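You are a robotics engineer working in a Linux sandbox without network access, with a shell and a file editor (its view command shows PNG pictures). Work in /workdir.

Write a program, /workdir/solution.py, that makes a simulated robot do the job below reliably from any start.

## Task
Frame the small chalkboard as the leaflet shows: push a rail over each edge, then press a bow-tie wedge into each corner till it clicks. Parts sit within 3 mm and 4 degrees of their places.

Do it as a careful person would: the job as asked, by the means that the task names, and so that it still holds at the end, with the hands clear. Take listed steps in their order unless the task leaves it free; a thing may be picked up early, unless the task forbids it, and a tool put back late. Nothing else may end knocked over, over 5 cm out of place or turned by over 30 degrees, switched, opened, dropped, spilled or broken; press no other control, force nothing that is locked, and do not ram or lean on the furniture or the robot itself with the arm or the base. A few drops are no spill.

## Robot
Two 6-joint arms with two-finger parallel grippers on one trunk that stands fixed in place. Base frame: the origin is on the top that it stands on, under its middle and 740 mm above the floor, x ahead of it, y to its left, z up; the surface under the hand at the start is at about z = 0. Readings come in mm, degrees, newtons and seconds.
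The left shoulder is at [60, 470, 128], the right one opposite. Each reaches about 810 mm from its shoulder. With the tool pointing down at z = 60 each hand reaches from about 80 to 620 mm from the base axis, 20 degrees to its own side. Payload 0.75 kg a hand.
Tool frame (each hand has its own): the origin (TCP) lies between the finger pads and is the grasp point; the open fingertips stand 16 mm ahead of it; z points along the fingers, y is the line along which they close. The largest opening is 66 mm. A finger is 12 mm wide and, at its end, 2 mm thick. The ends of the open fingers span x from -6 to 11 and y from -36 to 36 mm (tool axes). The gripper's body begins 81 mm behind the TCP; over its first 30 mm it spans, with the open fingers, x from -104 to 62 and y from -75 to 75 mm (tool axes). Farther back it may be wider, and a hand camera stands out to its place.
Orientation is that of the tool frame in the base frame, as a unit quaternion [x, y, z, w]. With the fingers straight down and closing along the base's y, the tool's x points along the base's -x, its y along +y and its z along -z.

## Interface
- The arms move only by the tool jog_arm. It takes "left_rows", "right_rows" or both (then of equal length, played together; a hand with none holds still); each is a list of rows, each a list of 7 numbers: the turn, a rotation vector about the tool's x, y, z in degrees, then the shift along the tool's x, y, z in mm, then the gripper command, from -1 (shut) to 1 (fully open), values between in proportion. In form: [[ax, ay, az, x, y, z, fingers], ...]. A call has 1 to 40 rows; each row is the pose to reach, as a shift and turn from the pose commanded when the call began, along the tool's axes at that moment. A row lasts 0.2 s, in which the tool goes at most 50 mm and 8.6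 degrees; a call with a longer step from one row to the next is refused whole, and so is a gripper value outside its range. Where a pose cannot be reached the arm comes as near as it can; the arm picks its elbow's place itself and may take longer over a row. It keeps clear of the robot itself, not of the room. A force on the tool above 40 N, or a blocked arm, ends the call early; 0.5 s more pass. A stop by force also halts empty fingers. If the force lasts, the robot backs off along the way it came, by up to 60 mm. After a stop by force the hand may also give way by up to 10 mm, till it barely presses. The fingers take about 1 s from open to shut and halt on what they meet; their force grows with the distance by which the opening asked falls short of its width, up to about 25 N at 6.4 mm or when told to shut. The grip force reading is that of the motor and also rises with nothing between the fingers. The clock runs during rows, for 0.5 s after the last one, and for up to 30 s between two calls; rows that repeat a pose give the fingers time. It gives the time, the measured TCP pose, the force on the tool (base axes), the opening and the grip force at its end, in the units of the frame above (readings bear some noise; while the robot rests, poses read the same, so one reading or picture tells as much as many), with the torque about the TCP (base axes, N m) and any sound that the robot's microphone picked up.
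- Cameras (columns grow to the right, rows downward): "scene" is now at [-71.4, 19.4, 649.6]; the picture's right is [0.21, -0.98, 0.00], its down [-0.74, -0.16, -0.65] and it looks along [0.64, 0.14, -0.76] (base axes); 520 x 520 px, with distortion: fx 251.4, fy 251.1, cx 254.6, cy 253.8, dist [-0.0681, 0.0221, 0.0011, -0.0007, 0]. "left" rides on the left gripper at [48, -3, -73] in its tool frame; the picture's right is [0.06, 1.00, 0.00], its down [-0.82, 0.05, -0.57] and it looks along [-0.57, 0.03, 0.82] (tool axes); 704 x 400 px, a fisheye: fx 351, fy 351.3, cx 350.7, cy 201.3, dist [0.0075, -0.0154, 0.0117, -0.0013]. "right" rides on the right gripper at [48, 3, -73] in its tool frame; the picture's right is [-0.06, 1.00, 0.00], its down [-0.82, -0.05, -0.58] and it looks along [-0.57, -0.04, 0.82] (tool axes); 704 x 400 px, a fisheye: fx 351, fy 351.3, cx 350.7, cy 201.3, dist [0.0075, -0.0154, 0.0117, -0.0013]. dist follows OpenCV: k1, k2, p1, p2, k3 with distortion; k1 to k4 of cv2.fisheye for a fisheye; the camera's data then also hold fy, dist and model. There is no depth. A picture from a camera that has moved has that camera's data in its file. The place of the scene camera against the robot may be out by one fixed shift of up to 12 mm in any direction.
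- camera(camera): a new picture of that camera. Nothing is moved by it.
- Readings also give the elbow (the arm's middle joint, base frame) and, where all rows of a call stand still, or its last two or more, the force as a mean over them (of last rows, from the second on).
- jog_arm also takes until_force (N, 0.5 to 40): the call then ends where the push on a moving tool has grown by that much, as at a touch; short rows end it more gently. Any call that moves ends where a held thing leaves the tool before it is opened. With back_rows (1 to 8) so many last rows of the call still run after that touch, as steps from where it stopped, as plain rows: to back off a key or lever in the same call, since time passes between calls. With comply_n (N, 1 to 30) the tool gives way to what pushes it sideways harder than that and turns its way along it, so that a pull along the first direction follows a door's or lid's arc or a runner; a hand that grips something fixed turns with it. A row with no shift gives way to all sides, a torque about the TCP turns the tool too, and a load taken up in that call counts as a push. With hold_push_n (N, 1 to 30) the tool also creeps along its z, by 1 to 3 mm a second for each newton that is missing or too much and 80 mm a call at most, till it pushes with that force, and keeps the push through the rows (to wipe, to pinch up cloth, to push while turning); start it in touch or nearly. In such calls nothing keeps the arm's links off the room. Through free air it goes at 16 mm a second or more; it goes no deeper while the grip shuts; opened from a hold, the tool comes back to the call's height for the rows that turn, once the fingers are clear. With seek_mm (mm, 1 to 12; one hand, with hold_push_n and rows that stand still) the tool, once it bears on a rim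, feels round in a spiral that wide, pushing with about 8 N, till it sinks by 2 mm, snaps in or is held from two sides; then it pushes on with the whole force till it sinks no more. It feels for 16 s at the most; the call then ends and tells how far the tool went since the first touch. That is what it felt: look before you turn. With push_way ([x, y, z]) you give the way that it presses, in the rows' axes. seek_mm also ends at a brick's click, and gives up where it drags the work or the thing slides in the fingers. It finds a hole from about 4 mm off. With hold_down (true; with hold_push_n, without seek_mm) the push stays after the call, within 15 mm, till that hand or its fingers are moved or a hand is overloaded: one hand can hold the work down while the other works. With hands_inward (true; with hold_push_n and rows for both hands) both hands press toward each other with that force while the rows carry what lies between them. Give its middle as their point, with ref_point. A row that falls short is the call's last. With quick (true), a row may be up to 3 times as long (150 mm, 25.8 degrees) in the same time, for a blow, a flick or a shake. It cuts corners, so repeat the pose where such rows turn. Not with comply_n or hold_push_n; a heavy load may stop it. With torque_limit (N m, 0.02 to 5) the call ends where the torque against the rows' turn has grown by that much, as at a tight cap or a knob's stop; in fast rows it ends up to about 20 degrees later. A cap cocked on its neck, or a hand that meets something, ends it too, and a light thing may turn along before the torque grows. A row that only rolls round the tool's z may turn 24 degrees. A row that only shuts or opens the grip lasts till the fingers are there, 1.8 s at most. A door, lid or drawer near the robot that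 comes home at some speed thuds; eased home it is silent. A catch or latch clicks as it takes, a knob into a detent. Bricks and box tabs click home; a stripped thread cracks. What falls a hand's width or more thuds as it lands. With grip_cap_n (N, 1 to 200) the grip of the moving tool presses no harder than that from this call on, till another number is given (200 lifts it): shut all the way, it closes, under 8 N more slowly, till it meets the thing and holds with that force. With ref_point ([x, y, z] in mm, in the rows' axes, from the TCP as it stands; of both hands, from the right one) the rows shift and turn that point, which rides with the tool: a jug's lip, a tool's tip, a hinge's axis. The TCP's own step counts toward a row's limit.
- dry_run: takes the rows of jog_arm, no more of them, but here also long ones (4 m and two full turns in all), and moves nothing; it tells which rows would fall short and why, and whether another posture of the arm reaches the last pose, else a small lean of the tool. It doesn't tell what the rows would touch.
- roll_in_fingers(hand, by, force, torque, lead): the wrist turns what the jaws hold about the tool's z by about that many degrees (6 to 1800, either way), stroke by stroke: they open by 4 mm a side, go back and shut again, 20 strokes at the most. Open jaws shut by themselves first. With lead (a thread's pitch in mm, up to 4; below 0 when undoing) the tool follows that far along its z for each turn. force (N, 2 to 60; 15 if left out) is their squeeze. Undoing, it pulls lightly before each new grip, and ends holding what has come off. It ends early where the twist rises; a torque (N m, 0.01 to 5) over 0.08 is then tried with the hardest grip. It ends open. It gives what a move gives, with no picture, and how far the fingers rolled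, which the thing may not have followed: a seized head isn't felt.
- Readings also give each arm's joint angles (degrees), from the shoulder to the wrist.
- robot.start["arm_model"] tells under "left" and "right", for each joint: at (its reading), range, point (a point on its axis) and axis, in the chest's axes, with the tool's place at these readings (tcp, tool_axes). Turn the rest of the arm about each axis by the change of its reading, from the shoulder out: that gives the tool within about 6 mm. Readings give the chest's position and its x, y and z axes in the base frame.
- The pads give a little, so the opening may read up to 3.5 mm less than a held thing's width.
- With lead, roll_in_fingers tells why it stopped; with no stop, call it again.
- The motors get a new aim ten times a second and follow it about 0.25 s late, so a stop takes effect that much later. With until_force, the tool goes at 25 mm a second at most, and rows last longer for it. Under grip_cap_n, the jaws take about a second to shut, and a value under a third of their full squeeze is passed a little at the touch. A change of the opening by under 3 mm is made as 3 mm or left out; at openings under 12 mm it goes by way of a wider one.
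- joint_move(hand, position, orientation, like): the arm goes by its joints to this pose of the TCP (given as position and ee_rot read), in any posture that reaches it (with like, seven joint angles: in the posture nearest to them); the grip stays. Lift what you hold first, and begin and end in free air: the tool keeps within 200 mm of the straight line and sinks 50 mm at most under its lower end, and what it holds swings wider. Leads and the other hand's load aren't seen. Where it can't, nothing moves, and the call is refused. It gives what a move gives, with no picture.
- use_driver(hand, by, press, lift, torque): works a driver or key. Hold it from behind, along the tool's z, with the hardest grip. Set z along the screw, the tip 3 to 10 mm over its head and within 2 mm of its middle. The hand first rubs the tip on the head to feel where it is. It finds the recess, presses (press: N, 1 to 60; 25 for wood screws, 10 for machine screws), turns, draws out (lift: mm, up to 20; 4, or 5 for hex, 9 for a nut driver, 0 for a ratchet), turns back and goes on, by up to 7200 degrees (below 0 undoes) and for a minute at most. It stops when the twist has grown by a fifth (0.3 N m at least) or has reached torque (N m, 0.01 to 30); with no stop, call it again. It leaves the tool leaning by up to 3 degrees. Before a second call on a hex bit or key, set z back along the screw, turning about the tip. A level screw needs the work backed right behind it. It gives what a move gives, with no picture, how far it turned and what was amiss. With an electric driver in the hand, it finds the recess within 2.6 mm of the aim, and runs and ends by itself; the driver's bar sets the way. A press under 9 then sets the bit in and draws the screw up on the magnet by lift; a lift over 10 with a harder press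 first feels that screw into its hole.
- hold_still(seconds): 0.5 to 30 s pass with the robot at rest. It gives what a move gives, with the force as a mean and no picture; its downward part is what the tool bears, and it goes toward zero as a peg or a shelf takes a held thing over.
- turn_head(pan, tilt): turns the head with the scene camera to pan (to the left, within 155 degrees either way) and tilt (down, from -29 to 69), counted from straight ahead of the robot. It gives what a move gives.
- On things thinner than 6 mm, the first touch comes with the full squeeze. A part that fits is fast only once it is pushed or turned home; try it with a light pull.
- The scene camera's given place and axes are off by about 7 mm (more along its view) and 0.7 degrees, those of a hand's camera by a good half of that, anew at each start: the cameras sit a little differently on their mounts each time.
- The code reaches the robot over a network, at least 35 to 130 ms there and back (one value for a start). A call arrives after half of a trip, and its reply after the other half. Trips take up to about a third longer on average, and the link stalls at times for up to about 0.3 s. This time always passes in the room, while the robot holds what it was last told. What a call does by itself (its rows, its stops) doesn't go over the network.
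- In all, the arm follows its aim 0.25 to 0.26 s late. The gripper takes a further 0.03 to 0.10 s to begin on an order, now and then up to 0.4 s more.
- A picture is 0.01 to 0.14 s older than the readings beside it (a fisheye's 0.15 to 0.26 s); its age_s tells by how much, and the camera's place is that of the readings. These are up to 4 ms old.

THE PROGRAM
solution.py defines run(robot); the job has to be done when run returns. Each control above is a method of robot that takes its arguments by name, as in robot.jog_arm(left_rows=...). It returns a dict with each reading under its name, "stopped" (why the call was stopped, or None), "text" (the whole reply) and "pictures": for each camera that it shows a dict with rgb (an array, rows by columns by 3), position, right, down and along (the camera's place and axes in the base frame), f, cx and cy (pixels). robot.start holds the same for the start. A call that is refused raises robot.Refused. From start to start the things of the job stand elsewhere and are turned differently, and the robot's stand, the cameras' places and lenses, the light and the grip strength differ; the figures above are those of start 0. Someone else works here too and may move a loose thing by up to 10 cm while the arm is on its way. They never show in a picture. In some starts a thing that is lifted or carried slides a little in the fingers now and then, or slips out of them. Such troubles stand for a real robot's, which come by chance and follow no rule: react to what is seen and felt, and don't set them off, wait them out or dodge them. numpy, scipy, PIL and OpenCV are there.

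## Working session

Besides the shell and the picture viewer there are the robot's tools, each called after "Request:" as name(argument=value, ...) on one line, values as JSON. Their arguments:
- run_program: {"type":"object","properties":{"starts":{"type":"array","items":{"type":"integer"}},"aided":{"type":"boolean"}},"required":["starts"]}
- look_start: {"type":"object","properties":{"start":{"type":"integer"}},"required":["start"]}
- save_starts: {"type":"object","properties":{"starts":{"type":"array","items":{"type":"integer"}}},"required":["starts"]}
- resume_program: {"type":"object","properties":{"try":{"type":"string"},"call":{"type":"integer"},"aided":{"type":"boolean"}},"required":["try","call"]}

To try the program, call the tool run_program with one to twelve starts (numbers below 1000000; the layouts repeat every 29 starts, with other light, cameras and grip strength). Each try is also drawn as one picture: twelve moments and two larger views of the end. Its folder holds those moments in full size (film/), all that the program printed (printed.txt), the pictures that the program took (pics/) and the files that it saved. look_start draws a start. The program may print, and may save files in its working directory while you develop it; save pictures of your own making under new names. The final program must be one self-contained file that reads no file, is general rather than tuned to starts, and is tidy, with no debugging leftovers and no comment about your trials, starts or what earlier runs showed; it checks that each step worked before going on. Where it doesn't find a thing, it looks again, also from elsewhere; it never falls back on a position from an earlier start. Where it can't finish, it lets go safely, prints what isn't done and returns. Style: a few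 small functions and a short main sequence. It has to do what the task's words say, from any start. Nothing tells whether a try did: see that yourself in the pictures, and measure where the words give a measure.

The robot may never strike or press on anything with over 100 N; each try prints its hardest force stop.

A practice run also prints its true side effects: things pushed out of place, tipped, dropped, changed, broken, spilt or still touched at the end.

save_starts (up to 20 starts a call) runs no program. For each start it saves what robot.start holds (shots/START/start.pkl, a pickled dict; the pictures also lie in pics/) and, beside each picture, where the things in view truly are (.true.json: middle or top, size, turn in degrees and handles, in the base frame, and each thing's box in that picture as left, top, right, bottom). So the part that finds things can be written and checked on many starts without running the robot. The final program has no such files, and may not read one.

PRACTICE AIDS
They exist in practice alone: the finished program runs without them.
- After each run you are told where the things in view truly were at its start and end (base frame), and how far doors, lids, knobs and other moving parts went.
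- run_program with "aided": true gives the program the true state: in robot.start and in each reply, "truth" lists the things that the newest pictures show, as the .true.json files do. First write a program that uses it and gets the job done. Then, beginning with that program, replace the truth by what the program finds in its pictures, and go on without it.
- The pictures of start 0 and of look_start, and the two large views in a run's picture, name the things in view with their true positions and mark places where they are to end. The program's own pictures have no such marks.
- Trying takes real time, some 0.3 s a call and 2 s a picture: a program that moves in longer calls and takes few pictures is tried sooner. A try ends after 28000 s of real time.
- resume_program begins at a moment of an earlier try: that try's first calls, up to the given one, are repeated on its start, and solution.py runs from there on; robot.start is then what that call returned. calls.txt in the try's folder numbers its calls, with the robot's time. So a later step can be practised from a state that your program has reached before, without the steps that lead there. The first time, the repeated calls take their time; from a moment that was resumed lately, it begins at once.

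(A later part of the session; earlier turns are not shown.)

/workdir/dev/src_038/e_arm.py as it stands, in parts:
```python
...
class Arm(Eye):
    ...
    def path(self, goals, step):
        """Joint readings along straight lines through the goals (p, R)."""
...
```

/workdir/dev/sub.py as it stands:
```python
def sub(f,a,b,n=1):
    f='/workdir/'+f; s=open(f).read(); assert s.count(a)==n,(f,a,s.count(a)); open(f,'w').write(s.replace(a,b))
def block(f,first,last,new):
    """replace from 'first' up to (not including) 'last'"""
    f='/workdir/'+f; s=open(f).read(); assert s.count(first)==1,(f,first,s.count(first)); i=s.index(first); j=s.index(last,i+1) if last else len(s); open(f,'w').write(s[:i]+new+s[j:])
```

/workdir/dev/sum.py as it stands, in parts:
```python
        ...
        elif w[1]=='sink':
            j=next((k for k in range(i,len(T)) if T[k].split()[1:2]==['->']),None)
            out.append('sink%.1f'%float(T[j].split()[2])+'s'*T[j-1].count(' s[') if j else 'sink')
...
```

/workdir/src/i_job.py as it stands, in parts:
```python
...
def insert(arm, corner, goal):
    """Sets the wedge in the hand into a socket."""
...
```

Request:
run_program(starts=[0,2,3,4,6,8])

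```text
start 0: the program ran to its end; ended at 2072 s after 1189 calls; force stops 2, the hardest at 43 N; side effects: none; picture: runs/039_start0/film.png
truly, at the start (base frame, mm): grooved frame rail middle [298.0, 423.0, 11.0], turned 96.0 degrees; grooved frame rail middle [296.0, -28.0, 11.0], turned 172.0 degrees; grooved frame rail middle [292.0, -134.0, 11.0], turned 3.0 degrees; grooved frame rail middle [245.0, 272.0, 11.0], turned -3.0 degrees; bow-tie wedge middle [491.0, 461.0, 7.0], turned 8.0 degrees; bow-tie wedge middle [444.0, 324.0, 7.0], turned 124.0 degrees; bow-tie wedge middle [229.0, -227.0, 7.0], turned -60.0 degrees; bow-tie wedge middle [399.0, -242.0, 7.0], turned -50.0 degrees; small lettered chalkboard middle [360.0, 125.0, 8.0], turned -90.0 degrees; frame leaflet middle [605.0, 202.0, 133.0], turned -93.0 degrees; pumpkin rib middle [300.0, -349.0, 67.0], turned 90.0 degrees; pumpkin rib middle [365.0, -349.0, 67.0], turned 90.0 degrees; pumpkin rib middle [430.0, -349.0, 67.0], turned 90.0 degrees; lantern roof middle [285.0, 672.0, 34.0], turned -88.0 degrees
truly, at the end (base frame, mm): grooved frame rail middle [371.0, 218.0, 11.0], turned 176.0 degrees; grooved frame rail middle [273.0, 133.0, 11.0], turned -94.0 degrees; grooved frame rail middle [359.0, 34.0, 11.0], turned -4.0 degrees; grooved frame rail middle [457.0, 120.0, 11.0], turned 86.0 degrees; bow-tie wedge middle [269.0, 43.0, 20.0], turned -94.0 degrees; bow-tie wedge middle [449.0, 30.0, 20.0], turned -4.0 degrees; bow-tie wedge middle [461.0, 210.0, 20.0], turned -94.0 degrees; bow-tie wedge middle [281.0, 222.0, 20.0], turned 176.0 degrees; pumpkin rib middle [300.0, -349.0, 67.0], turned 90.0 degrees; pumpkin rib middle [365.0, -349.0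, 67.0], turned 90.0 degrees; pumpkin rib middle [430.0, -349.0, 67.0], turned 90.0 degrees; slotted oak stand middle [365.0, -535.0, 64.0], turned -90.0 degrees; lantern roof middle [285.0, 672.0, 34.0], turned -88.0 degrees; carrying ring middle [150.0, 730.0, 24.0], turned -60.0 degrees; grooved corner post middle [310.0, 800.0, 70.0], turned 0.0 degrees; grooved corner post middle [380.0, 800.0, 70.0], turned 90.0 degrees
The chalkboard is framed.
cpu 50.541147929 calls 1189 pics 148

start 2: the program ran to its end; ended at 1005 s after 574 calls; force stops 0; side effects: none; picture: runs/039_start2/film.png
truly, at the start (base frame, mm): grooved frame rail middle [286.0, 368.0, 11.0], turned 180.0 degrees; grooved frame rail middle [194.0, -61.0, 11.0], turned -3.0 degrees; grooved frame rail middle [208.0, -151.0, 11.0], turned 1.0 degrees; grooved frame rail middle [260.0, 310.0, 11.0], turned 180.0 degrees; bow-tie wedge middle [358.0, 429.0, 7.0], turned -5.0 degrees; bow-tie wedge middle [222.0, 251.0, 7.0], turned -136.0 degrees; bow-tie wedge middle [270.0, -272.0, 7.0], turned -18.0 degrees; bow-tie wedge middle [381.0, -248.0, 7.0], turned 147.0 degrees; pumpkin leaflet middle [519.0, -535.0, 133.0], turned -90.0 degrees; pumpkin rib middle [330.0, -349.0, 67.0], turned 90.0 degrees; pumpkin rib middle [265.0, -349.0, 67.0], turned 90.0 degrees; slotted oak stand middle [265.0, -535.0, 64.0], turned -90.0 degrees; pumpkin rib middle [200.0, -349.0, 67.0], turned 90.0 degrees; small lettered chalkboard middle [260.0, 125.0, 8.0], turned -90.0 degrees; frame leaflet middle [498.0, 75.0, 133.0], turned -95.0 degrees
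truly, at the end (base frame, mm): grooved frame rail middle [260.0, 220.0, 11.0], turned 179.0 degrees; grooved frame rail middle [260.0, 36.0, 11.0], turned -1.0 degrees; grooved frame rail middle [168.0, 129.0, 11.0], turned -90.0 degrees; grooved frame rail middle [352.0, 127.0, 11.0], turned 90.0 degrees; bow-tie wedge middle [169.0, 39.0, 20.0], turned -90.0 degrees; bow-tie wedge middle [350.0, 37.0, 20.0], turned 179.0 degrees; bow-tie wedge middle [170.0, 219.0, 20.0], turned 180.0 degrees; bow-tie wedge middle [351.0, 217.0, 20.0], turned -91.0 degrees; pumpkin rib middle [265.0, -349.0, 67.0], turned 90.0 degrees; pumpkin rib middle [200.0, -349.0, 67.0], turned 90.0 degrees; pumpkin rib middle [330.0, -349.0, 67.0], turned 90.0 degrees; slotted oak stand middle [265.0, -535.0, 64.0], turned -90.0 degrees; lantern roof middle [185.0, 672.0, 34.0], turned -88.0 degrees; pumpkin leaflet middle [519.0, -535.0, 133.0], turned -90.0 degrees; grooved corner post middle [210.0, 800.0, 70.0], turned 0.0 degrees; grooved corner post middle [280.0, 800.0, 70.0], turned 90.0 degrees
The chalkboard is framed.
cpu 30.117229565 calls 574 pics 88

start 3: the program ran to its end; ended at 1273 s after 720 calls; force stops 0; side effects: none; picture: runs/039_start3/film.png
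truly, at the start (base frame, mm): grooved frame rail middle [323.0, 427.0, 11.0], turned 176.0 degrees; grooved frame rail middle [277.0, -23.0, 11.0], turned -13.0 degrees; grooved frame rail middle [409.0, -160.0, 11.0], turned 161.0 degrees; grooved frame rail middle [210.0, 320.0, 11.0], turned -175.0 degrees; bow-tie wedge middle [202.0, 545.0, 7.0], turned -5.0 degrees; bow-tie wedge middle [325.0, 490.0, 7.0], turned 12.0 degrees; bow-tie wedge middle [190.0, 126.0, 7.0], turned 161.0 degrees; bow-tie wedge middle [415.0, 60.0, 7.0], turned 48.0 degrees; slotted oak stand middle [315.0, -485.0, 64.0], turned -90.0 degrees; pumpkin leaflet middle [569.0, -485.0, 133.0], turned -90.0 degrees; pumpkin rib middle [380.0, -299.0, 67.0], turned 90.0 degrees; pumpkin rib middle [315.0, -299.0, 67.0], turned 90.0 degrees; pumpkin rib middle [250.0, -299.0, 67.0], turned 90.0 degrees; small lettered chalkboard middle [310.0, 175.0, 8.0], turned -90.0 degrees; frame leaflet middle [559.0, 192.0, 133.0], turned -89.0 degrees; lantern roof middle [235.0, 722.0, 34.0], turned -88.0 degrees
truly, at the end (base frame, mm): grooved frame rail middle [308.0, 270.0, 11.0], turned -180.0 degrees; grooved frame rail middle [401.0, 178.0, 11.0], turned 90.0 degrees; grooved frame rail middle [309.0, 85.0, 11.0], turned 0.0 degrees; grooved frame rail middle [216.0, 177.0, 11.0], turned -90.0 degrees; bow-tie wedge middle [399.0, 88.0, 20.0], turned -180.0 degrees; bow-tie wedge middle [219.0, 87.0, 20.0], turned -90.0 degrees; bow-tie wedge middle [398.0, 268.0, 20.0], turned -90.0 degrees; bow-tie wedge middle [218.0, 267.0, 20.0], turned -180.0 degrees; pumpkin rib middle [250.0, -299.0, 67.0], turned 90.0 degrees; pumpkin rib middle [315.0, -299.0, 67.0], turned 90.0 degrees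; pumpkin rib middle [380.0, -299.0, 67.0], turned 90.0 degrees; slotted oak stand middle [315.0, -485.0, 64.0], turned -90.0 degrees; lantern roof middle [235.0, 722.0, 34.0], turned -88.0 degrees; pumpkin leaflet middle [569.0, -485.0, 133.0], turned -90.0 degrees; small lettered chalkboard middle [309.0, 177.0, 8.0], turned -90.0 degrees; grooved corner post middle [260.0, 850.0, 70.0], turned 0.0 degrees
The chalkboard is framed.
cpu 48.205944978 calls 720 pics 115

start 4: the program ran to its end; ended at 1617 s after 921 calls; force stops 0; side effects: none; picture: runs/039_start4/film.png
truly, at the start (base frame, mm): grooved frame rail middle [431.0, 413.0, 11.0], turned 163.0 degrees; grooved frame rail middle [362.0, -36.0, 11.0], turned -9.0 degrees; grooved frame rail middle [372.0, -115.0, 11.0], turned -5.0 degrees; grooved frame rail middle [346.0, 277.0, 11.0], turned -164.0 degrees; bow-tie wedge middle [278.0, 420.0, 7.0], turned 173.0 degrees; bow-tie wedge middle [336.0, 510.0, 7.0], turned 1.0 degrees; bow-tie wedge middle [399.0, -222.0, 7.0], turned 59.0 degrees; bow-tie wedge middle [174.0, -145.0, 7.0], turned 5.0 degrees; small lettered chalkboard middle [360.0, 125.0, 8.0], turned -90.0 degrees; frame leaflet middle [600.0, 25.0, 133.0], turned -89.0 degrees; pumpkin rib middle [300.0, -349.0, 67.0], turned 90.0 degrees; pumpkin rib middle [365.0, -349.0, 67.0], turned 90.0 degrees; pumpkin rib middle [430.0, -349.0, 67.0], turned 90.0 degrees
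truly, at the end (base frame, mm): grooved frame rail middle [366.0, 218.0, 11.0], turned 179.0 degrees; grooved frame rail middle [456.0, 124.0, 11.0], turned 89.0 degrees; grooved frame rail middle [362.0, 34.0, 11.0], turned -1.0 degrees; grooved frame rail middle [271.0, 129.0, 11.0], turned -91.0 degrees; bow-tie wedge middle [271.0, 39.0, 20.0], turned 89.0 degrees; bow-tie wedge middle [452.0, 34.0, 20.0], turned 179.0 degrees; bow-tie wedge middle [276.0, 219.0, 20.0], turned 179.0 degrees; bow-tie wedge middle [456.0, 214.0, 20.0], turned -92.0 degrees; pumpkin rib middle [300.0, -349.0, 67.0], turned 90.0 degrees; pumpkin rib middle [365.0, -349.0, 67.0], turned 90.0 degrees; pumpkin rib middle [430.0, -349.0, 67.0], turned 90.0 degrees; slotted oak stand middle [365.0, -535.0, 64.0], turned -90.0 degrees; lantern roof middle [285.0, 672.0, 34.0], turned -88.0 degrees; carrying ring middle [150.0, 730.0, 24.0], turned -60.0 degrees; grooved corner post middle [310.0, 800.0, 70.0], turned 0.0 degrees; grooved corner post middle [380.0, 800.0, 70.0], turned 90.0 degrees
The chalkboard is framed.
cpu 45.73355685 calls 921 pics 136

start 6: the program ran to its end; ended at 961 s after 567 calls; force stops 0; side effects: none; picture: runs/039_start6/film.png
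truly, at the start (base frame, mm): grooved frame rail middle [363.0, 394.0, 11.0], turned -15.0 degrees; grooved frame rail middle [259.0, -80.0, 11.0], turned 168.0 degrees; grooved frame rail middle [207.0, -194.0, 11.0], turned 14.0 degrees; grooved frame rail middle [206.0, 300.0, 11.0], turned 0.0 degrees; bow-tie wedge middle [405.0, 510.0, 7.0], turned 38.0 degrees; bow-tie wedge middle [349.0, 265.0, 7.0], turned 173.0 degrees; bow-tie wedge middle [486.0, -160.0, 7.0], turned 76.0 degrees; bow-tie wedge middle [352.0, -3.0, 7.0], turned 0.0 degrees; pumpkin leaflet middle [519.0, -535.0, 133.0], turned -90.0 degrees; pumpkin rib middle [330.0, -349.0, 67.0], turned 90.0 degrees; pumpkin rib middle [265.0, -349.0, 67.0], turned 90.0 degrees; slotted oak stand middle [265.0, -535.0, 64.0], turned -90.0 degrees; pumpkin rib middle [200.0, -349.0, 67.0], turned 90.0 degrees; frame leaflet middle [504.0, 115.0, 133.0], turned -89.0 degrees; small lettered chalkboard middle [260.0, 125.0, 8.0], turned -90.0 degrees; mug middle [535.0, 685.0, 48.0], turned 60.0 degrees
truly, at the end (base frame, mm): grooved frame rail middle [251.0, 219.0, 11.0], turned -175.0 degrees; grooved frame rail middle [260.0, 31.0, 11.0], turned 4.0 degrees; grooved frame rail middle [161.0, 116.0, 11.0], turned -85.0 degrees; grooved frame rail middle [353.0, 124.0, 11.0], turned 101.0 degrees; bow-tie wedge middle [405.0, 510.0, 7.0], turned 38.0 degrees; bow-tie wedge middle [205.0, -46.0, 7.0], turned -135.0 degrees; bow-tie wedge middle [106.0, -42.0, 7.0], turned -14.0 degrees; pumpkin rib middle [265.0, -349.0, 67.0], turned 90.0 degrees; pumpkin rib middle [200.0, -349.0, 67.0], turned 90.0 degrees; pumpkin rib middle [330.0, -349.0, 67.0], turned 90.0 degrees; slotted oak stand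 middle [265.0, -535.0, 64.0], turned -90.0 degrees; lantern roof middle [185.0, 672.0, 34.0], turned -88.0 degrees; pumpkin leaflet middle [519.0, -535.0, 133.0], turned -90.0 degrees; mug middle [535.0, 685.0, 48.0], turned 60.0 degrees
Gave up: a part is out of reach. Not done: press in wedge 1, press in wedge 2, press in wedge 3, press in wedge 4
cpu 48.850673814 calls 567 pics 101

start 8: the program ran to its end; ended at 1071 s after 618 calls; force stops 0; side effects: none; picture: runs/039_start8/film.png
truly, at the start (base frame, mm): grooved frame rail middle [437.0, 385.0, 11.0], turned -180.0 degrees; grooved frame rail middle [343.0, -78.0, 11.0], turned 2.0 degrees; grooved frame rail middle [296.0, -190.0, 11.0], turned 29.0 degrees; grooved frame rail middle [367.0, 329.0, 11.0], turned -179.0 degrees; bow-tie wedge middle [222.0, 124.0, 7.0], turned 5.0 degrees; bow-tie wedge middle [458.0, 264.0, 7.0], turned 75.0 degrees; bow-tie wedge middle [486.0, -216.0, 7.0], turned -161.0 degrees; bow-tie wedge middle [163.0, 49.0, 7.0], turned 40.0 degrees; pumpkin rib middle [365.0, -349.0, 67.0], turned 90.0 degrees; pumpkin rib middle [300.0, -349.0, 67.0], turned 90.0 degrees; small lettered chalkboard middle [360.0, 125.0, 8.0], turned -90.0 degrees; pumpkin rib middle [430.0, -349.0, 67.0], turned 90.0 degrees; frame leaflet middle [611.0, 131.0, 133.0], turned -91.0 degrees
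truly, at the end (base frame, mm): grooved frame rail middle [360.0, 216.0, 11.0], turned 179.0 degrees; grooved frame rail middle [358.0, 32.0, 11.0], turned -1.0 degrees; grooved frame rail middle [267.0, 125.0, 11.0], turned -91.0 degrees; grooved frame rail middle [451.0, 123.0, 11.0], turned 90.0 degrees; bow-tie wedge middle [450.0, 213.0, 20.0], turned 89.0 degrees; bow-tie wedge middle [448.0, 33.0, 20.0], turned -1.0 degrees; bow-tie wedge middle [270.0, 215.0, 20.0], turned 0.0 degrees; bow-tie wedge middle [268.0, 35.0, 20.0], turned -90.0 degrees; pumpkin rib middle [300.0, -349.0, 67.0], turned 90.0 degrees; pumpkin rib middle [365.0, -349.0, 67.0], turned 90.0 degrees; pumpkin rib middle [430.0, -349.0, 67.0], turned 90.0 degrees; slotted oak stand middle [365.0, -535.0, 64.0], turned -90.0 degrees; lantern roof middle [285.0, 672.0, 34.0], turned -88.0 degrees; carrying ring middle [150.0, 730.0, 24.0], turned -60.0 degrees; grooved corner post middle [310.0, 800.0, 70.0], turned 0.0 degrees; grooved corner post middle [380.0, 800.0, 70.0], turned 90.0 degrees
The chalkboard is framed.
cpu 25.726102883 calls 618 pics 87
```

```bash
cd /workdir; python dev/sum.py 39; grep -h " board " runs/039_*/trace.txt | awk '{print $3,$4,$5,$6,$7,$8}' | sort | uniq | head -70 | paste - - - - 
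```

```text
== 039_start0 The chalkboard is framed. | cpu 50.541147929 calls 1189 pics 1480.54 [6. 0.] 1.4  	0.54 [6. 0.] 1.6  	0.54 [6. 0.] 3.3  	0.54 [6. 3.] -0.6  
0.54 [6. 3.] -0.7  	0.54 [6. 3.] -0.8  	0.54 [6. 3.] 0.2  	0.54 [6. 3.] 0.3  
0.54 [6. 3.] 1.6  	0.54 [6. 3.] 1.7  	0.54 [6. 3.] 3.2  	0.54 [9. 3.] -0.8  
0.54 [9. 3.] 0.5  	0.55 [6. 3.] 0.6  	0.55 [6. 3.] 0.7  	0.55 [6. 3.] 0.8  
0.55 [9. 3.] 0.4  	0.56 [6. 3.] -0.0  	0.56 [6. 3.] -0.1  	0.56 [6. 3.] 0.2  
0.57 [6. 3.] 0.4  	0.57 [6. 9.] -0.4  	0.57 [9. 6.] 0.1  	0.58 [0. 0.] -4.1  
0.58 [3. 6.] 0.6  	0.58 [6. 3.] 1.3  	0.58 [6. 3.] 3.5  	0.58 [6. 6.] 0.3  
0.58 [9. 6.] -0.3  	0.58 [9. 6.] -0.4  	0.59 [0. 0.] -4.1  	0.59 [3. 0.] -4.1  
0.59 [6. 6.] 1.9  	0.59 [9. 6.] 0.7  	0.60 [ 9. -3.] 0.5 	0.60 [ 9. -3.] 1.2 
0.60 [0. 0.] -4.1  	0.60 [3. 0.] -4.1  	0.60 [9. 6.] 0.2  	0.60 [9. 6.] 0.7  
0.61 [-3. 6.] -3.1  	0.61 [12. 0.] -0.1  	0.61 [6. 9.] -0.4  	0.61 [9. 0.] 0.7  
0.61 [9. 6.] -0.1  	0.61 [9. 6.] -0.2  	0.61 [9. 6.] -0.3  	0.61 [9. 9.] -0.1  
0.61 [9. 9.] -0.6  	0.63 [9. 0.] -0.0  	0.63 [9. 0.] 0.3  	0.63 [9. 6.] 0.8  
0.65 [-3. 0.] 0.3  	0.66 [-3. 0.] 1.1  	0.68 [-3. 0.] -0.2  	0.68 [-3. 0.] 0.4  
0.68 [-3. 0.] 1.1  	0.68 [0. 0.] -0.7  	fit_rail Trouble('the board is not where	lay_rail Trouble('the board is not whereTraceback (most recent call last):
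  File "/workdir/dev/sum.py", line 19, in <module>
    out.append('sink%.1f'%float(T[j].split()[2])+'s'*T[j-1].count(' s[') if j else 'sink')
                          ~~~~~^^^^^^^^^^^^^^^^^
ValueError: could not convert string to float: '([[-0.72,'
```

```bash
cd /workdir && python - <<'EOF'
import sys; sys.path.insert(0,'/workdir/dev')
from sub import *
sub('dev/sum.py',"if T[k].split()[1:2]==['->']),None)","if T[k].split()[1:2] in(['->'],['!!'])),None)")
sub('dev/sum.py',"if j else 'sink')","if j and '->' in T[j] else 'sink')")
EOF
python dev/sum.py 39
```

```text
== 039_start0 The chalkboard is framed. | cpu 50.541147929 calls 1189 pics 148
  24 r270: ste | 71 r0: R ste | 128 r90: ste | 188 r180: #203 stopped in row 9 (left hand): the held thing left the tool; ; [203 fetch a part slipped out of the fingers] loc | 215 r180: ste 
  262 w270: (-0.6 -0.4) slid2 (-0.6 -0.4) sink #287 stopped in row 10 (left hand): the held thing left the tool;; [287 sink a part slipped out of the fingers] loc lay loc 
  325 w270: (-7.1 -1.4) ste (0.0 0.3) (0.1 0.4) sink2.6 snapF27 
  424 w0: (0.0 -0.4) (-0.1 -0.3) sink0.3 (0.2 -0.2) sink-5.4 (0.2 -0.2) sink-1.1s (-0.9 0.2) sink0.4s (-0.4 0.2) sink-0.6ss [553 insert a wedge does not go into its socket] loc 
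  573 w0: (-0.5 0.1) (-0.5 0.0) sink0.8 #643 stopped in row 3 (left hand): the force on the tool passed i; [645 press a wedge did not click] loc lay [697 lay_flat a fallen part is out of reach] loc 
  708 w0: #739 stopped in row 3 (left hand): the force on the tool passed i; [741 press a wedge did not click] loc lay [793 lay_flat a fallen part is out of reach] loc lay #816 stopped in row 3 (left hand): the held thing left the tool; ; [816 lay_flat a part slipped out of the fingers] loc lay loc 
  853 w0: (-0.2 0.1) (-0.1 0.1) sink-1.9 (-0.2 -0.2) sink2.6s snapF13 
  942 w90: (-7.1 1.9) ste (-1.8 -1.1) ste (-0.7 -0.2) det R slid2 slid2 [1028 grasp the fingers met something beside a part] 
  1032 w90: (-0.7 -0.2) slid2 (-0.8 -0.2) sink1.6 snapF12 
  1102 w180: (-0.6 0.7) det R slid2 (-0.5 0.5) sink1.3s snapF14
== 039_start2 The chalkboard is framed. | cpu 30.117229565 calls 574 pics 88
  24 r270: R ste | 88 r0: R ste | 132 r90: [140 look a part is not where it was] | 141 r90: slid3 ste | 194 r180: det slid2 slid4 ste 
  256 w270: (-0.5 -0.5) slid3 (-0.7 -0.6) sink4.1s snapF21 
  320 w0: (-0.2 -0.0) slid2 slid3 (-0.2 -0.1) sink1.6 snapF22 
  379 w90: (-0.5 0.1) det R slid2 (-0.4 0.2) sink1.7 snapF19 
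  471 w180: (-2.2 0.4) ste (-1.2 -0.6) det R slid3 slid2 (-1.2 -0.6) sink1.6s snapF7
== 039_start3 The chalkboard is framed. | cpu 48.205944978 calls 720 pics 115
  24 r270: det slid2 ste | 100 r0: det R ste | 186 r90: [202 lay_rail the board is not where it was] loc | 219 r90: [235 lay_rail the board is not where it was] loc | 252 r90: [268 lay_rail the board is not where it was] loc | 285 r90: [301 lay_rail the board is not where it was] loc | 318 r90: [326 look a part is not where it was] | 327 r90: ste | 378 r180: ste 
  434 w270: (-2.0 -0.8) ste (-0.7 -0.9) slid2 (-0.7 -0.9) sink3.7 snapF22 
  519 w0: (0.1 0.2) (0.2 0.2) sink3.0sssss snapF16 
  585 w90: (-0.3 -0.1) slid2 (-0.2 -0.1) sink2.4 snapF14 
  646 w180: (0.0 -0.4) slid2 (-0.2 -0.4) sink2.8 snapF9
== 039_start4 The chalkboard is framed. | cpu 45.73355685 calls 921 pics 136
  24 r270: ste | 70 r0: R ste [153 fit_rail a rail did not go over its edge] | 154 r0: ste [158 look a part is not where it was] | 159 r0: R ste | 214 r90: ste | 263 r180: [284 lay_rail the board is not where it was] loc | 302 r180: ste 
  363 w270: (-1.9 -1.5) ste (-2.0 -2.2) ste (0.0 -0.7) slid2 (-0.0 -0.8) sink1.9 snapF18 
  476 w0: (-0.1 -1.3) ste (-0.2 0.3) (-0.3 0.3) sink0.9 snapF23 
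  570 w90: (-3.0 -0.3) ste (0.0 -0.3) (0.2 -0.3) sink-1.6ssssssss (-2.5 -1.2) sink-1.3ssssss (-3.1 -1.9) [683 insert the rails do not meet in a corner] loc lay R loc 
  730 w90: (-3.2 -2.0) ste (-0.9 0.6) slid2 (-0.9 0.6) sink3.2 snapF18 
  825 w180: (-1.3 -0.1) det R slid3 (-1.4 -0.2) sink1.3 snapF21
== 039_start6 Gave up: a part is out of reach. Not done: press in wedge 1, press in wedge 2, press in wedge 3, press in wedge 4 | cpu 48.850673814 calls 567 pics 101
  24 r270: R ste | 84 r0: det R ste | 160 r90: det slid3 [198 lay_rail the board is not where it was] loc | 217 r90: ste | 278 r180: slid2 slid4 #296 stopped in row 7 (left hand): the force on the tool changed ; [296 set_down something is in the way of a part] loc lay #326 stopped in row 6 (left hand): the force on the tool changed ; [326 grasp the fingers met something beside a part] loc | 338 r180: ste 
  391 w270: (-4.5 1.9) ste (-6.5 4.8) ste (-0.0 1.2) ste (0.1 -0.2) det [482 easiest a part is out of reach] 
  483 w270: (0.1 -0.3) det [494 easiest a part is out of reach] 
  495 w270: (-0.2 -0.3) det [506 easiest a part is out of reach] 
  507 w270: (-0.0 -0.3) det [518 easiest a part is out of reach] 
  519 w270: (-0.2 -0.3) det [530 easiest a part is out of reach] 
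  531 w270: (-0.1 -0.4) det [542 easiest a part is out of reach] 
  543 w270: (-0.2 -0.3) det [554 easiest a part is out of reach] 
  555 w270: (-0.2 -0.3) det [566 easiest a part is out of reach]
== 039_start8 The chalkboard is framed. | cpu 25.726102883 calls 618 pics 87
  24 r270: det slid3 R ste | 103 r0: R ste | 150 r90: det ste | 215 r180: ste 
  265 w270: (0.2 -0.1) slid3 (0.1 0.1) sink1.5 snapF13 
  330 w0: (0.2 -0.3) slid3 (0.3 -0.2) sink0.8s (0.1 -0.3) sink2.1 snapF16 
  419 w90: (-2.1 1.3) ste (-0.1 -0.2) (-0.1 -0.2) sink1.3 snapF11 
  502 w180: (-0.0 0.5) det R slid2 slid2 (0.1 0.5) sink-1.6ssss (0.1 1.0) sink2.4 snapF20
```

```bash
cd /workdir && awk '$1>=466 && $1<=496' runs/039_start6/trace.txt | cut -c1-260; awk '$1>=278 && $1<=338' runs/039_start6/trace.txt | cut -c1-230
```

```text
468        . move True z 83.2 miss [ 1.19 -1.34 -1.8 ] [0.39 0.06 0.37] F [ 0.5 -2.4 -0.2]
468        look left R[255.43  31.98   3.89]
469          measure True [0.86 0.9 ] R[255.51  32.05   3.85] jit 0.11 0.02 [ 4.16 -6.26  0.3 ] [-5.58 -4.55 -0.26] [-9.87 10.15 -1.35] [0.88 0.38 0.5 ]
469         -> True 0.2s
473         gaps [ 0.07 -0.24  0.66] [ 8.07 -0.86  0.92] [-2.55 12.6  -1.82] [-6.24  1.8   0.24] share 1.00
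473    survey 
476      board 0.58 [0. 0.] -4.1
482     -> B[254.16 128.75   4.11] R[156.83 117.8  -85.72] R[255.6   32.12   3.62] R[336.98 124.4   92.7 ] R[ 247.11  220.34 -175.48] W[199.53 -44.1   89.67] W[405. 509.  84.] W[102.05 -41.74  30.75] W[-138.  248.   96.] 1.1s
482    fetch  W[405. 509.  84.] ([165.6   28.31 -41.05] [165.6   28.31 138.95]) 16 (left)
482      detours  W[405. 509.  84.] ([165.6   28.31 -41.05] [165.6   28.31 138.95]) 16
482       -> <1666> 0.7s
482      easiest <1694> W[405. 509.  84.] 16
482        !! easiest Trouble('a part is out of reach')
482      !! fetch Trouble('a part is out of reach')
482    !! fit_wedge Trouble('a part is out of reach')
482  let_go right
482  let_go left
483  fit_wedge  270
483    close_corner  270
487         gaps [ 0.11 -0.35  0.07] [ 7.43 -0.25  0.75] [-2.65 12.86 -1.68] [-5.52  0.59  0.86] share 0.96
487    survey 
490      board 0.58 [0. 0.] -4.1
494     -> B[254.16 128.75   4.11] R[157.67 117.82 -86.31] R[255.55  32.16   3.62] R[337.57 124.49  92.87] R[ 247.52  220.64 -175.46] W[199.53 -44.1   89.67] W[102.05 -41.74  30.75] W[405. 509.  84.] W[-162.  338.   72.] 0.9s
494    fetch  W[405. 509.  84.] ([165.53  28.31 -41.35] [165.53  28.31 138.65]) 16 (left)
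494      detours  W[405. 509.  84.] ([165.53  28.31 -41.35] [165.53  28.31 138.65]) 16
494       -> <1666> 0.7s
494      easiest <1694> W[405. 509.  84.] 16
494        !! easiest Trouble('a part is out of reach')
494      !! fetch Trouble('a part is out of reach')
494    !! fit_wedge Trouble('a part is out of reach')
494  let_go right
494  let_go left
495  fit_wedge  270
495    close_corner  270
278        measure True [0.9  0.82] R[348.24 126.19  90.39] jit 0.03 0.03 [-3.71 -0.17 -0.19] [0.89 3.98 0.34] [ 0.17 -0.69  0.  ]
278       -> True 0.1s
278  SNAP 278
278  fit_rail  180
278    lay_rail  180
278      survey 
281        board 0.57 [6. 9.] -0.4
281       -> B[255.56 125.4    0.39] R[163.37 128.48 -89.8 ] R[257.04  37.38   0.73] R[348.24 126.19  90.39] R[360. 395. 345.] W[199.09 -44.12  89.69] W[101.72 -41.69  30.78] W[ 483. -160.  108.] W[405. 509.  84.] 2.7s
281      fetch  R[360. 395. 345.] ([254.84 231.39 180.39]) 0 (left right)
281        easiest <14> R[360. 395. 345.] 0
283         -> (left [ 1.35  0.   24.19]y0l10s0 [254.84 231.39 180.39]) 0.0s
285        look left R[360. 395. 345.]
286          measure True [0.8  0.78] R[358.85 394.04 344.34] jit 0.72 0.26
286         -> True 0.1s
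286        grasp left [360.15 393.67  24.19] y-16l10s0 36
287          . move True z 44.2 miss [ 0.07  0.53 -1.21] [0.1  0.23 0.21] F [-1.4 -0.1 -1.2]
288          . move True z 24.2 miss [ 0.51 -0.38  0.26] [-0.11  0.05  0.12] F [0.5 0.5 1.9]
292        load [0.81 0.68] [-0.27 -0.22  1.96 -0.01  0.05  0.09] w 35.5
292      carry left [254.84 231.39 180.39] 0
294        load [0.49 0.43] [ 0.65  0.38  3.86 -0.04  1.91 -0.52] w 35.5
294      measure True [0.55 0.  ] B[255.75 125.95   0.52] jit 0.03 0.02
294      set_down left [254.05 232.26  29.52] y180l12s0
295        . move True z 56.5 miss [0.21 0.9  0.14] [-0.07 -0.29 -0.15] F [-1.2  0.  -2.2]
296          # stopped in row 7 (left hand): the force on the tool changed by as much as was asked; the c []
296        . move False z 28.5 miss [0.62 1.88 9.65] [ 0.22 -0.32 -0.03] F [-1.6  1.3 -1.7]
296        !! set_down Trouble('something is in the way of a part')
296      !! lay_rail Trouble('something is in the way of a part')
296    !! fit_rail Trouble('something is in the way of a part')
296  let_go right
297  let_go left
299    set_down left [360.76 393.21  29.47] y-15l10s-0
300      . move True z 56.5 miss [-2.61 -1.11 -2.53] [-0.2   0.46 -0.06] F [-1.2 -0.3 -3. ]
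301      . move True z 56.5 miss [-0.01  0.46 -0.2 ] [-0.26  0.02  0.07] F [ 0.   0.5 -0.9]
302      . move True z 28.5 miss [-1.23  0.29  0.63] [ 0.03 -0.02  0.16] F [-0.5  1.2  2.4]
302      release left
305  recover 
305    locate left R[357.73 394.24 -14.66]
309      measure True [0.69 0.  ] B[255.71 128.08   2.01] jit 0.03 0.02
312      measure False [0. 0.] B[255.71 128.08   2.01] jit 0.00 0.00
316      measure False [0. 0.] B[255.71 128.08   2.01] jit 0.00 0.00
316     -> ([[0.97, 0.19, -0.13], [-0.23, 0.76, -0.61], [-0.02, 0.62, 0.78]], array([363.23, 401.64,   2.32])) 1.3s
316    lay_flat left R[357.74 394.26 -14.66] y167l1s39 [363.23 401.64   2.32]
324      grasp left [358.98 385.41  23.35] y-24l12s39 36
325        . move True z 43.3 miss [ 0.02 -0.14  1.06] [-0.06 -0.16  0.03] F [-1.   1.4  0.7]
326          # stopped in row 6 (left hand): the force on the tool changed by as much as was asked; the c []
326        . move False z 23.3 miss [ 0.64 -0.89  6.12] [-0.11 -0.55 -0.39] F [-1.8 -0.1  3.6]
326        !! grasp Trouble('the fingers met something beside a part')
326      !! lay_flat Trouble('the fingers met something beside a part')
326    !! recover Trouble('the fingers met something beside a part')
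326  let_go right
326  let_go left
327  recover 
327    locate left R[357.74 394.26 -14.66]
331      measure True [0.7 0. ] B[255.66 128.62   3.07] jit 0.05 0.04
334      measure False [0. 0.] B[255.66 128.62   3.07] jit 0.00 0.00
338      measure False [0.07 0.  ] B[255.66 128.62   3.07] jit 0.02 0.01
338     -> ([[0.97, 0.24, -0.01], [-0.24, 0.97, -0.1], [-0.01, 0.1, 0.99]], array([361.78, 400.65,  -2.89])) 1.3s
338  fit_rail  180
338    lay_rail  180
338      survey 
```

View /workdir/runs/039_start6/film.png

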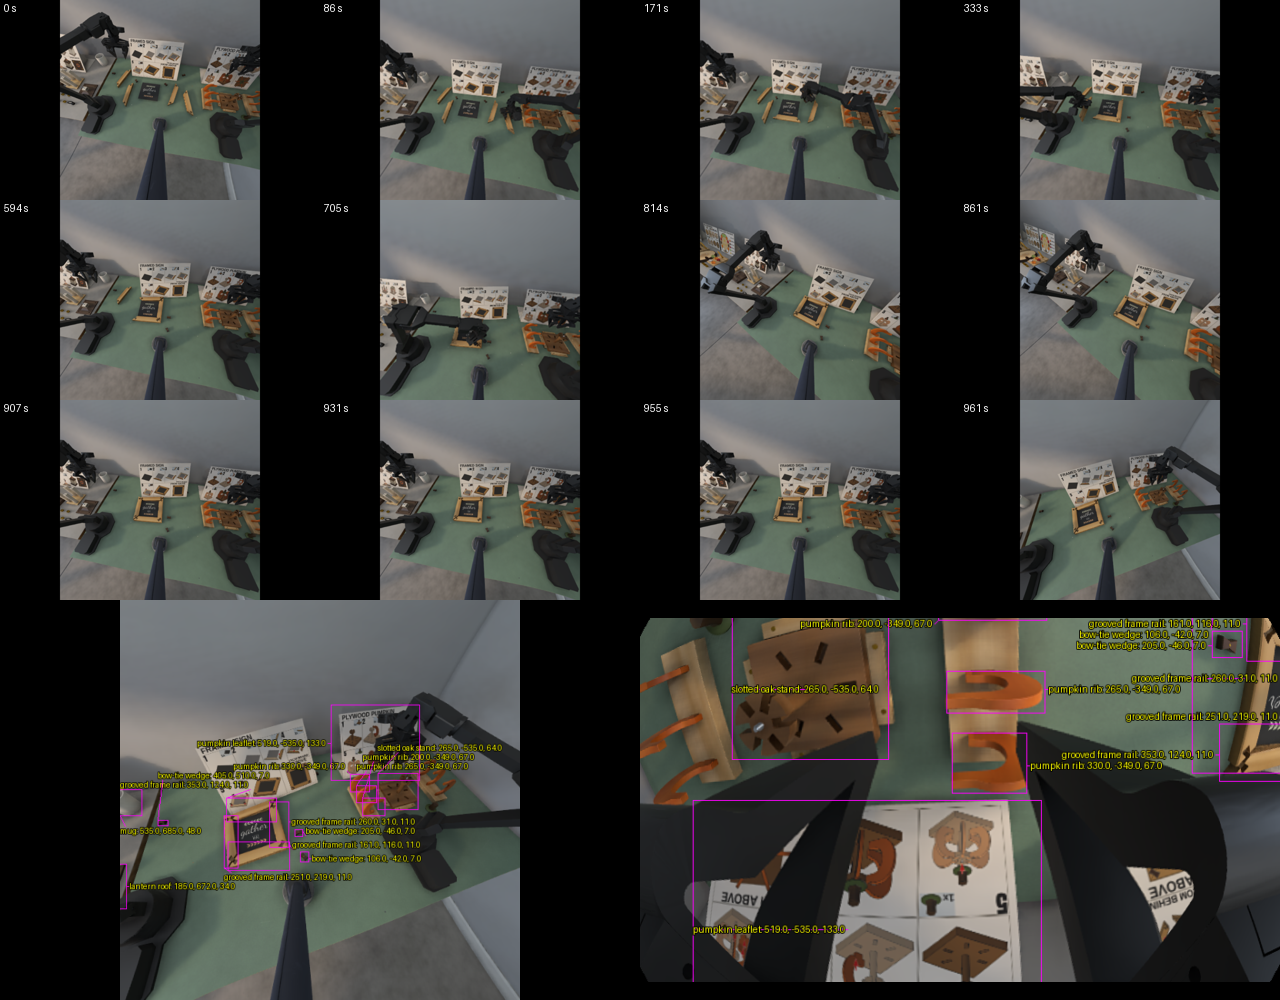

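```bash
cd /workdir && awk '$1>=24 && $1<=470' runs/039_start6/trace.txt | grep -E "measure|nudge|steer|gaps|fit_rail|!!|#" | sed 's/  */ /g' | cut -c1-200
```

```text
 24 measure True [1.01 1. ] B[253.06 125.84 -1.15] jit 0.04 0.03 [ 2.53 0.02 0.05 -3.61 -1.05 -0.69 -2.84 1.76]
 24 fit_rail 270
 32 measure True [0.97 0.97] B[254.19 127.15 -1.02] jit 0.01 0.01 [ 1.13 -1.59 1.85 -0.51 -1.72 -0.69 -0.41 -0.86]
 35 measure True [0.81 0.63] B[254.22 125.75 -0.9 ] jit 0.04 0.03 [ 1.07 -1.52 1.83 -0.63 -1.47 -0.84 -0.43 0.58]
 38 measure True [0.91 0.83] B[254.6 126.52 -0.87] jit 0.03 0.03 [ 1.05 -1.25 1.53 -0.74 -1.45 -0.86 -0.53 -0.03]
 41 measure True [0.97 0.95] B[254.48 126.7 -0.91] jit 0.05 0.06 [ 1.12 -1.02 1.21 -0.78 -1.26 -0.7 -0.49 -0.26]
 46 measure True [0.9 0.9] R[ 202.99 -194.65 12.69] jit 0.13 0.05
 54 measure True [0.7 0. ] B[253.93 127.04 -0.81] jit 0.07 0.03
 59 measure True [0.94 0.91] R[149.1 130.65 -90.86] jit 0.14 0.04
 59 steer R[149.1 130.65 -90.86] 0 
 64 measure True [0.95 0.97] R[150.77 131.34 -90.9 ] jit 0.20 0.05 [ -4.83 -13.93 -0.72]
 71 measure True [0.84 0.81] R[150.07 130.76 -91.07] jit 0.37 0.08 [ -4.48 -14.07 -0.78]
 76 measure True [0.86 0.81] R[161.74 126.1 -90.61] jit 0.21 0.04 [ 0.18 -2.28 -0.2 ]
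 79 . nudge [2.28 0.17 0.2 ] got [ 2.23 0.02 -0.05] 0.31 lead [-0.04 0.01 0.04] F [-0.5 0.8 -1.1]
 80 measure True [0.89 0.8 ] R[163.73 126.26 -90.33] jit 0.18 0.03 [-0.15 -0.25 0.1 ]
 84 measure True [0.99 0.97] R[164.29 126.49 -90.25] jit 0.10 0.03 [-0.51 0.19 0.06]
 84 fit_rail 0
 92 measure True [0.92 0.83] W[347.32 -2.14 44.21] jit 0.05 0.01
105 measure True [0.91 0.89] W[102.26 -43.01 30.51] jit 0.18 0.04
121 measure True [0.86 0.85] R[253.13 -80.77 167.2 ] jit 0.49 0.14
130 measure True [0.8 0. ] B[254.82 126.57 0.32] jit 0.11 0.05
135 measure True [0.82 0.58] R[257.73 19.53 0.17] jit 0.20 0.05
135 steer R[257.73 19.53 0.17] 0 
140 measure True [0.82 0.72] R[258.14 19.32 0.06] jit 0.26 0.12 [-0.65 0.78 0.02] [ 2.86 -15.35 -0.09]
147 measure True [0.9 0.75] R[258.09 19.74 -0.07] jit 0.15 0.04 [0.55 0.82 0.04] [ 2.85 -15.68 -0.19]
152 measure True [0.9 0.73] R[254.71 33.34 -0.03] jit 0.02 0.01 [0.55 0.79 0.06] [-0.5 -2.09 -0.16]
155 . nudge [0.5 2.09 0.16] got [0.56 2.34 0.26] 0.24 lead [-0.33 0.16 0.22] F [ 0.7 -3.3 0. ]
156 measure True [0.9 0.73] R[255.51 35.33 0.28] jit 0.23 0.07 [ 0.06 0.49 -0.15] [ 0.35 -0.13 0.17]
160 measure True [0.88 0.64] R[255.69 35.98 0.38] jit 0.14 0.04 [-0.99 0.2 -0.17] [0.51 0.93 0.26]
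160 fit_rail 90
168 measure True [0.94 0.75] W[345.92 265.56 37.54] jit 0.19 0.08
184 measure True [0.87 0.64] W[199.09 -44.02 89.73] jit 0.10 0.03
190 measure True [0.86 0.76] R[202.98 302.22 -0.37] jit 0.09 0.03
198 measure False [0.5 0. ] B[254.99 126.84 0.35] jit 0.07 0.03
198 measure False [0.5 0. ] B[254.99 126.84 0.35] jit 0.01 0.00
198 !! lay_rail Trouble('the board is not where it was')
198 !! fit_rail Trouble('the board is not where it was')
210 measure True [0.83 0.52] B[253.39 127.61 0.11] jit 0.07 0.06
213 measure True [0.78 0. ] B[256.65 126.14 0.31] jit 0.24 0.15
217 measure True [0.93 0.5 ] B[257.78 125.9 0.41] jit 0.17 0.12
217 fit_rail 90
225 measure True [0.85 0.72] R[202.26 304.25 -0.22] jit 0.21 0.07
233 measure True [0.55 0. ] B[257.37 125.53 0.42] jit 0.06 0.03
238 measure True [0.94 0.89] R[365. 126.11 90.39] jit 0.11 0.05
238 steer R[365. 126.11 90.39] 0 
242 measure True [0.91 0.89] R[364.98 126.29 90.45] jit 0.12 0.02 [-4.05 0.14 -0.51] [0.01 3.92 0.1 ] [ -0.35 -16.77 -0.2 ]
247 measure True [0.95 0.92] R[366.12 125.82 90.38] jit 0.27 0.07 [-3.81 0.52 -0.33] [0.75 3.96 0.28] [ -0.48 -18.42 -0.1 ]
252 measure True [0.94 0.93] R[352.19 127.57 90.39] jit 0.22 0.04 [-3.8 0.51 -0.33] [0.76 3.95 0.27] [ 1.37 -4.56 -0.09]
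257 measure True [0.95 0.94] R[352.7 127.32 90.46] jit 0.19 0.03 [-3.78 0.5 -0.34] [0.75 3.9 0.25] [ 1.03 -5.09 -0.03]
262 measure True [0.91 0.87] R[353.16 126.43 90.53] jit 0.24 0.04 [-3.78 0.48 -0.3 ] [0.8 3.96 0.29] [ 0.26 -5.56 0.08]
267 measure True [0.91 0.89] R[352.07 126.29 90.36] jit 0.24 0.05 [-3.78 0.47 -0.25] [0.88 4.04 0.33] [ 0.28 -4.49 -0.04]
270 . nudge [-4.48 -0.31 0.04] got [-4.61 1.05 0.2 ] 0.34 lead [ 0.46 0.12 -0.44] F [-0.5 0.6 0.6]
271 measure True [0.94 0.93] R[347.73 127.13 90.6 ] jit 0.20 0.04 [-3.74 0.48 -0.28] [0.83 3.94 0.3 ] [ 1.01 -0.17 0.17]
274 . nudge [-0.16 -1.01 -0.17] got [ 0.29 -1.21 0.18] -0.16 lead [0.05 0.24 0.39] F [-0.7 0.7 0.5]
278 measure True [0.9 0.82] R[348.24 126.19 90.39] jit 0.03 0.03 [-3.71 -0.17 -0.19] [0.89 3.98 0.34] [ 0.17 -0.69 0. ]
278 fit_rail 180
286 measure True [0.8 0.78] R[358.85 394.04 344.34] jit 0.72 0.26
294 measure True [0.55 0. ] B[255.75 125.95 0.52] jit 0.03 0.02
296 # stopped in row 7 (left hand): the force on the tool changed by as much as was asked; the c []
296 !! set_down Trouble('something is in the way of a part')
296 !! lay_rail Trouble('something is in the way of a part')
296 !! fit_rail Trouble('something is in the way of a part')
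309 measure True [0.69 0. ] B[255.71 128.08 2.01] jit 0.03 0.02
312 measure False [0. 0.] B[255.71 128.08 2.01] jit 0.00 0.00
316 measure False [0. 0.] B[255.71 128.08 2.01] jit 0.00 0.00
326 # stopped in row 6 (left hand): the force on the tool changed by as much as was asked; the c []
326 !! grasp Trouble('the fingers met something beside a part')
326 !! lay_flat Trouble('the fingers met something beside a part')
326 !! recover Trouble('the fingers met something beside a part')
331 measure True [0.7 0. ] B[255.66 128.62 3.07] jit 0.05 0.04
334 measure False [0. 0.] B[255.66 128.62 3.07] jit 0.00 0.00
338 measure False [0.07 0. ] B[255.66 128.62 3.07] jit 0.02 0.01
338 fit_rail 180
352 measure True [0.6 0.64] R[358.85 398.03 -13.97] jit 0.15 0.04
360 measure False [0.45 0. ] B[255.74 128.23 2.96] jit 0.06 0.03
360 measure True [0.75 0. ] B[254.08 128.09 3.68] jit 0.04 0.02
365 measure True [0.93 0.97] R[ 247.83 234.28 -176.58] jit 0.08 0.02
365 steer R[ 247.83 234.28 -176.58] 0 
369 measure True [0.92 0.97] R[ 247.49 234.58 -176.43] jit 0.10 0.03 [-4.73 -6.27 -0.35] [-3.84 -2.67 -2.75] [-6.77 -4.89 -5.82] [ -0.85 -13.54 -0.59]
374 measure True [0.9 0.88] R[ 247.05 235.45 -176.5 ] jit 0.07 0.02 [-4.78 -6.35 -0.28] [-3.78 -2.57 -2.72] [-6.63 -4.93 -5.81] [ -0.49 -14.58 -0.65]
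379 measure True [0.91 0.88] R[ 248.3 225.05 -175.87] jit 0.13 0.05 [-4.65 -6.45 -0.31] [-3.78 -2.62 -2.72] [-6.6 -4.96 -5.82] [-1.03 -4.15 -0.04]
382 . nudge [-0.73 -4.22 0.04] got [-0.76 -2.98 0.26] 0.11 lead [ 0.55 -0.79 -0.23] F [-0.9 0.6 -0.5]
383 measure True [0.91 0.79] R[ 247.37 222.25 -175.79] jit 0.19 0.06 [-4.58 -6.71 -0.25] [-3.77 -2.62 -2.73] [-6.57 -4.97 -5.82] [ 0.09 -1.43 0.04]
386 . nudge [ 0.19 -1.42 -0.04] got [ 0.02 -2.12 0.02] 0.10 lead [ 0.46 -0.52 -0.67] F [0.9 0.3 0.5]
387 measure True [0.94 0.88] R[ 247.31 220.23 -175.71] jit 0.09 0.01 [-4.64 -6.68 -0.26] [-3.77 -2.58 -2.72] [-6.56 -4.96 -5.81] [0.3 0.59 0.12]
391 measure True [0.92 0.9 ] R[ 247.81 220.75 -175.53] jit 0.09 0.03 [-5. -6.47 -0.26] [-3.65 -3.49 -2.57] [-2.53 -0.53 -8.42] [-0.27 0.06 0.31]
396 gaps [-4.49 1.88 2.52] [ 1.27 -9.2 5.73] [-12.19 -6.86 -8.72] [-1.18 9.08 0.48] share 0.93
396 steer R[255. 33.07 1.46] -58 
400 measure True [0.81 0.82] R[255.63 32.47 1.4 ] jit 0.17 0.04 [-4.85 -7.05 0.06] [-5.39 -4.34 -2.72] [-3.82 0.13 -9.65] [0.89 0.18 0.48]
405 measure True [0.78 0.73] R[255.17 31.84 1.53] jit 0.41 0.02 [-4.69 -7.4 -0.01] [-5.86 -4.9 -2.58] [ -4.82 -0.36 -10.11] [1. 0.36 0.48]
410 measure True [0.8 0.76] R[254.99 34.16 4.43] jit 0.27 0.02 [-4.64 -7.44 -0.03] [-5.87 -2.57 0.32] [-5.01 0.39 -9.91] [1.01 0.41 0.49]
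413 . nudge [ 0.03 -0.51 -0.32] got [-0.2 -0.5 0.2] -0.11 lead [ 0.08 -0.13 -0.74] F [-0.7 1.8 0. ]
414 measure True [0.79 0.79] R[254.8 33.66 4.34] jit 0.28 0.02 [-4.62 -7.41 -0.07] [-6.1 -3.04 0.23] [-5.28 1.32 -9.65] [1.01 0.43 0.5 ]
418 measure True [0.81 0.8 ] R[255.07 33.6 4.46] jit 0.09 0.07 [-4.45 -7.19 0.03] [-5.84 -3.11 0.34] [-5.27 2.14 -9.28] [1.1 0.68 0.61]
422 gaps [-6.54 4.76 -0.26] [10.88 -2.41 3.15] [-2.68 11.2 -3.53] [-1.11 8.23 0.64] share 0.88
422 steer R[155.43 126.77 -86. ] 58 
426 measure True [0.86 0.91] R[155.22 126.56 -86.1 ] jit 0.24 0.05 [-4.81 -6.76 -0.19] [-5.6 -2.93 0.25] [-8.26 10.1 -2.71] [-0.08 -0.74 0.54]
431 measure True [0.97 1. ] R[155.58 126.17 -85.63] jit 0.32 0.05 [-4.41 -6.45 0.27] [-5.89 -3.03 0.28] [-8.3 10.19 -2.72] [-0.01 -0.71 0.53]
436 measure True [0.93 0.83] R[154.95 117.15 -86.07] jit 0.37 0.08 [ 4.54 -7.75 -0.17] [-5.95 -3.85 0.76] [-8.35 10.21 -2.73] [ 0. -0.66 0.53]
439 . nudge [1.78 0.12 0.17] got [1.5 0.28 0.05] 0.48 lead [-0.35 -0.18 -0.06] F [-0.8 -0.6 0. ]
440 measure True [0.94 0.9 ] R[156.38 117.24 -85.64] jit 0.27 0.05 [ 4.54 -6.32 0.26] [-6.09 -4.02 0.84] [-8.36 10.23 -2.74] [ 0.01 -0.65 0.52]
444 measure True [0.83 1. ] R[156.64 117.42 -85.47] jit 0.16 0.04 [ 4.39 -6.05 0.43] [-6.01 -3.91 0.87] [-7.96 10.07 -2.59] [-0.03 -0.72 0.54]
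448 gaps [-0.02 1.16 -0.35] [10.3 -0.75 3.1 ] [-2.29 12.48 -2.69] [-7.93 1.84 -0.06] share 0.94
448 steer R[255.78 32.71 4.99] -58 
452 measure True [0.83 0.7 ] R[255.44 32.44 4.93] jit 0.28 0.07 [ 4.57 -5.77 0.61] [-5.57 -4.2 0.83] [-9.77 9.6 -1.29] [0.62 0.16 0.5 ]
457 measure True [0.88 0.88] R[255.13 32.06 5.09] jit 0.45 0.02 [ 4.58 -6.23 0.58] [-5.92 -4.54 0.98] [-9.92 9.91 -1.35] [0.82 0.25 0.48]
460 . nudge [ 0.59 0.02 -0.98] got [ 0.07 -0.93 0.1 ] -0.91 lead [-0.3 0.03 -0.61] F [-0.6 -2.1 -0.2]
461 measure True [0.86 0.89] R[255.1 31.05 4.17] jit 0.39 0.03 [ 4.63 -6.36 0.56] [-6.04 -5.53 0.07] [-9.83 10.21 -1.52] [0.86 0.24 0.5 ]
464 . nudge [ 0.49 0.96 -0.07] got [0.45 1.07 0.15] -0.33 lead [-0.24 -0.24 -0.14] F [-1.3 0.2 0. ]
465 measure True [0.82 0.88] R[255.43 31.98 3.89] jit 0.41 0.08 [ 4.35 -6.48 0.24] [-5.67 -4.62 -0.21] [-9.92 10.34 -1.55] [0.87 0.24 0.5 ]
469 measure True [0.86 0.9 ] R[255.51 32.05 3.85] jit 0.11 0.02 [ 4.16 -6.26 0.3 ] [-5.58 -4.55 -0.26] [-9.87 10.15 -1.35] [0.88 0.38 0.5 ]
```

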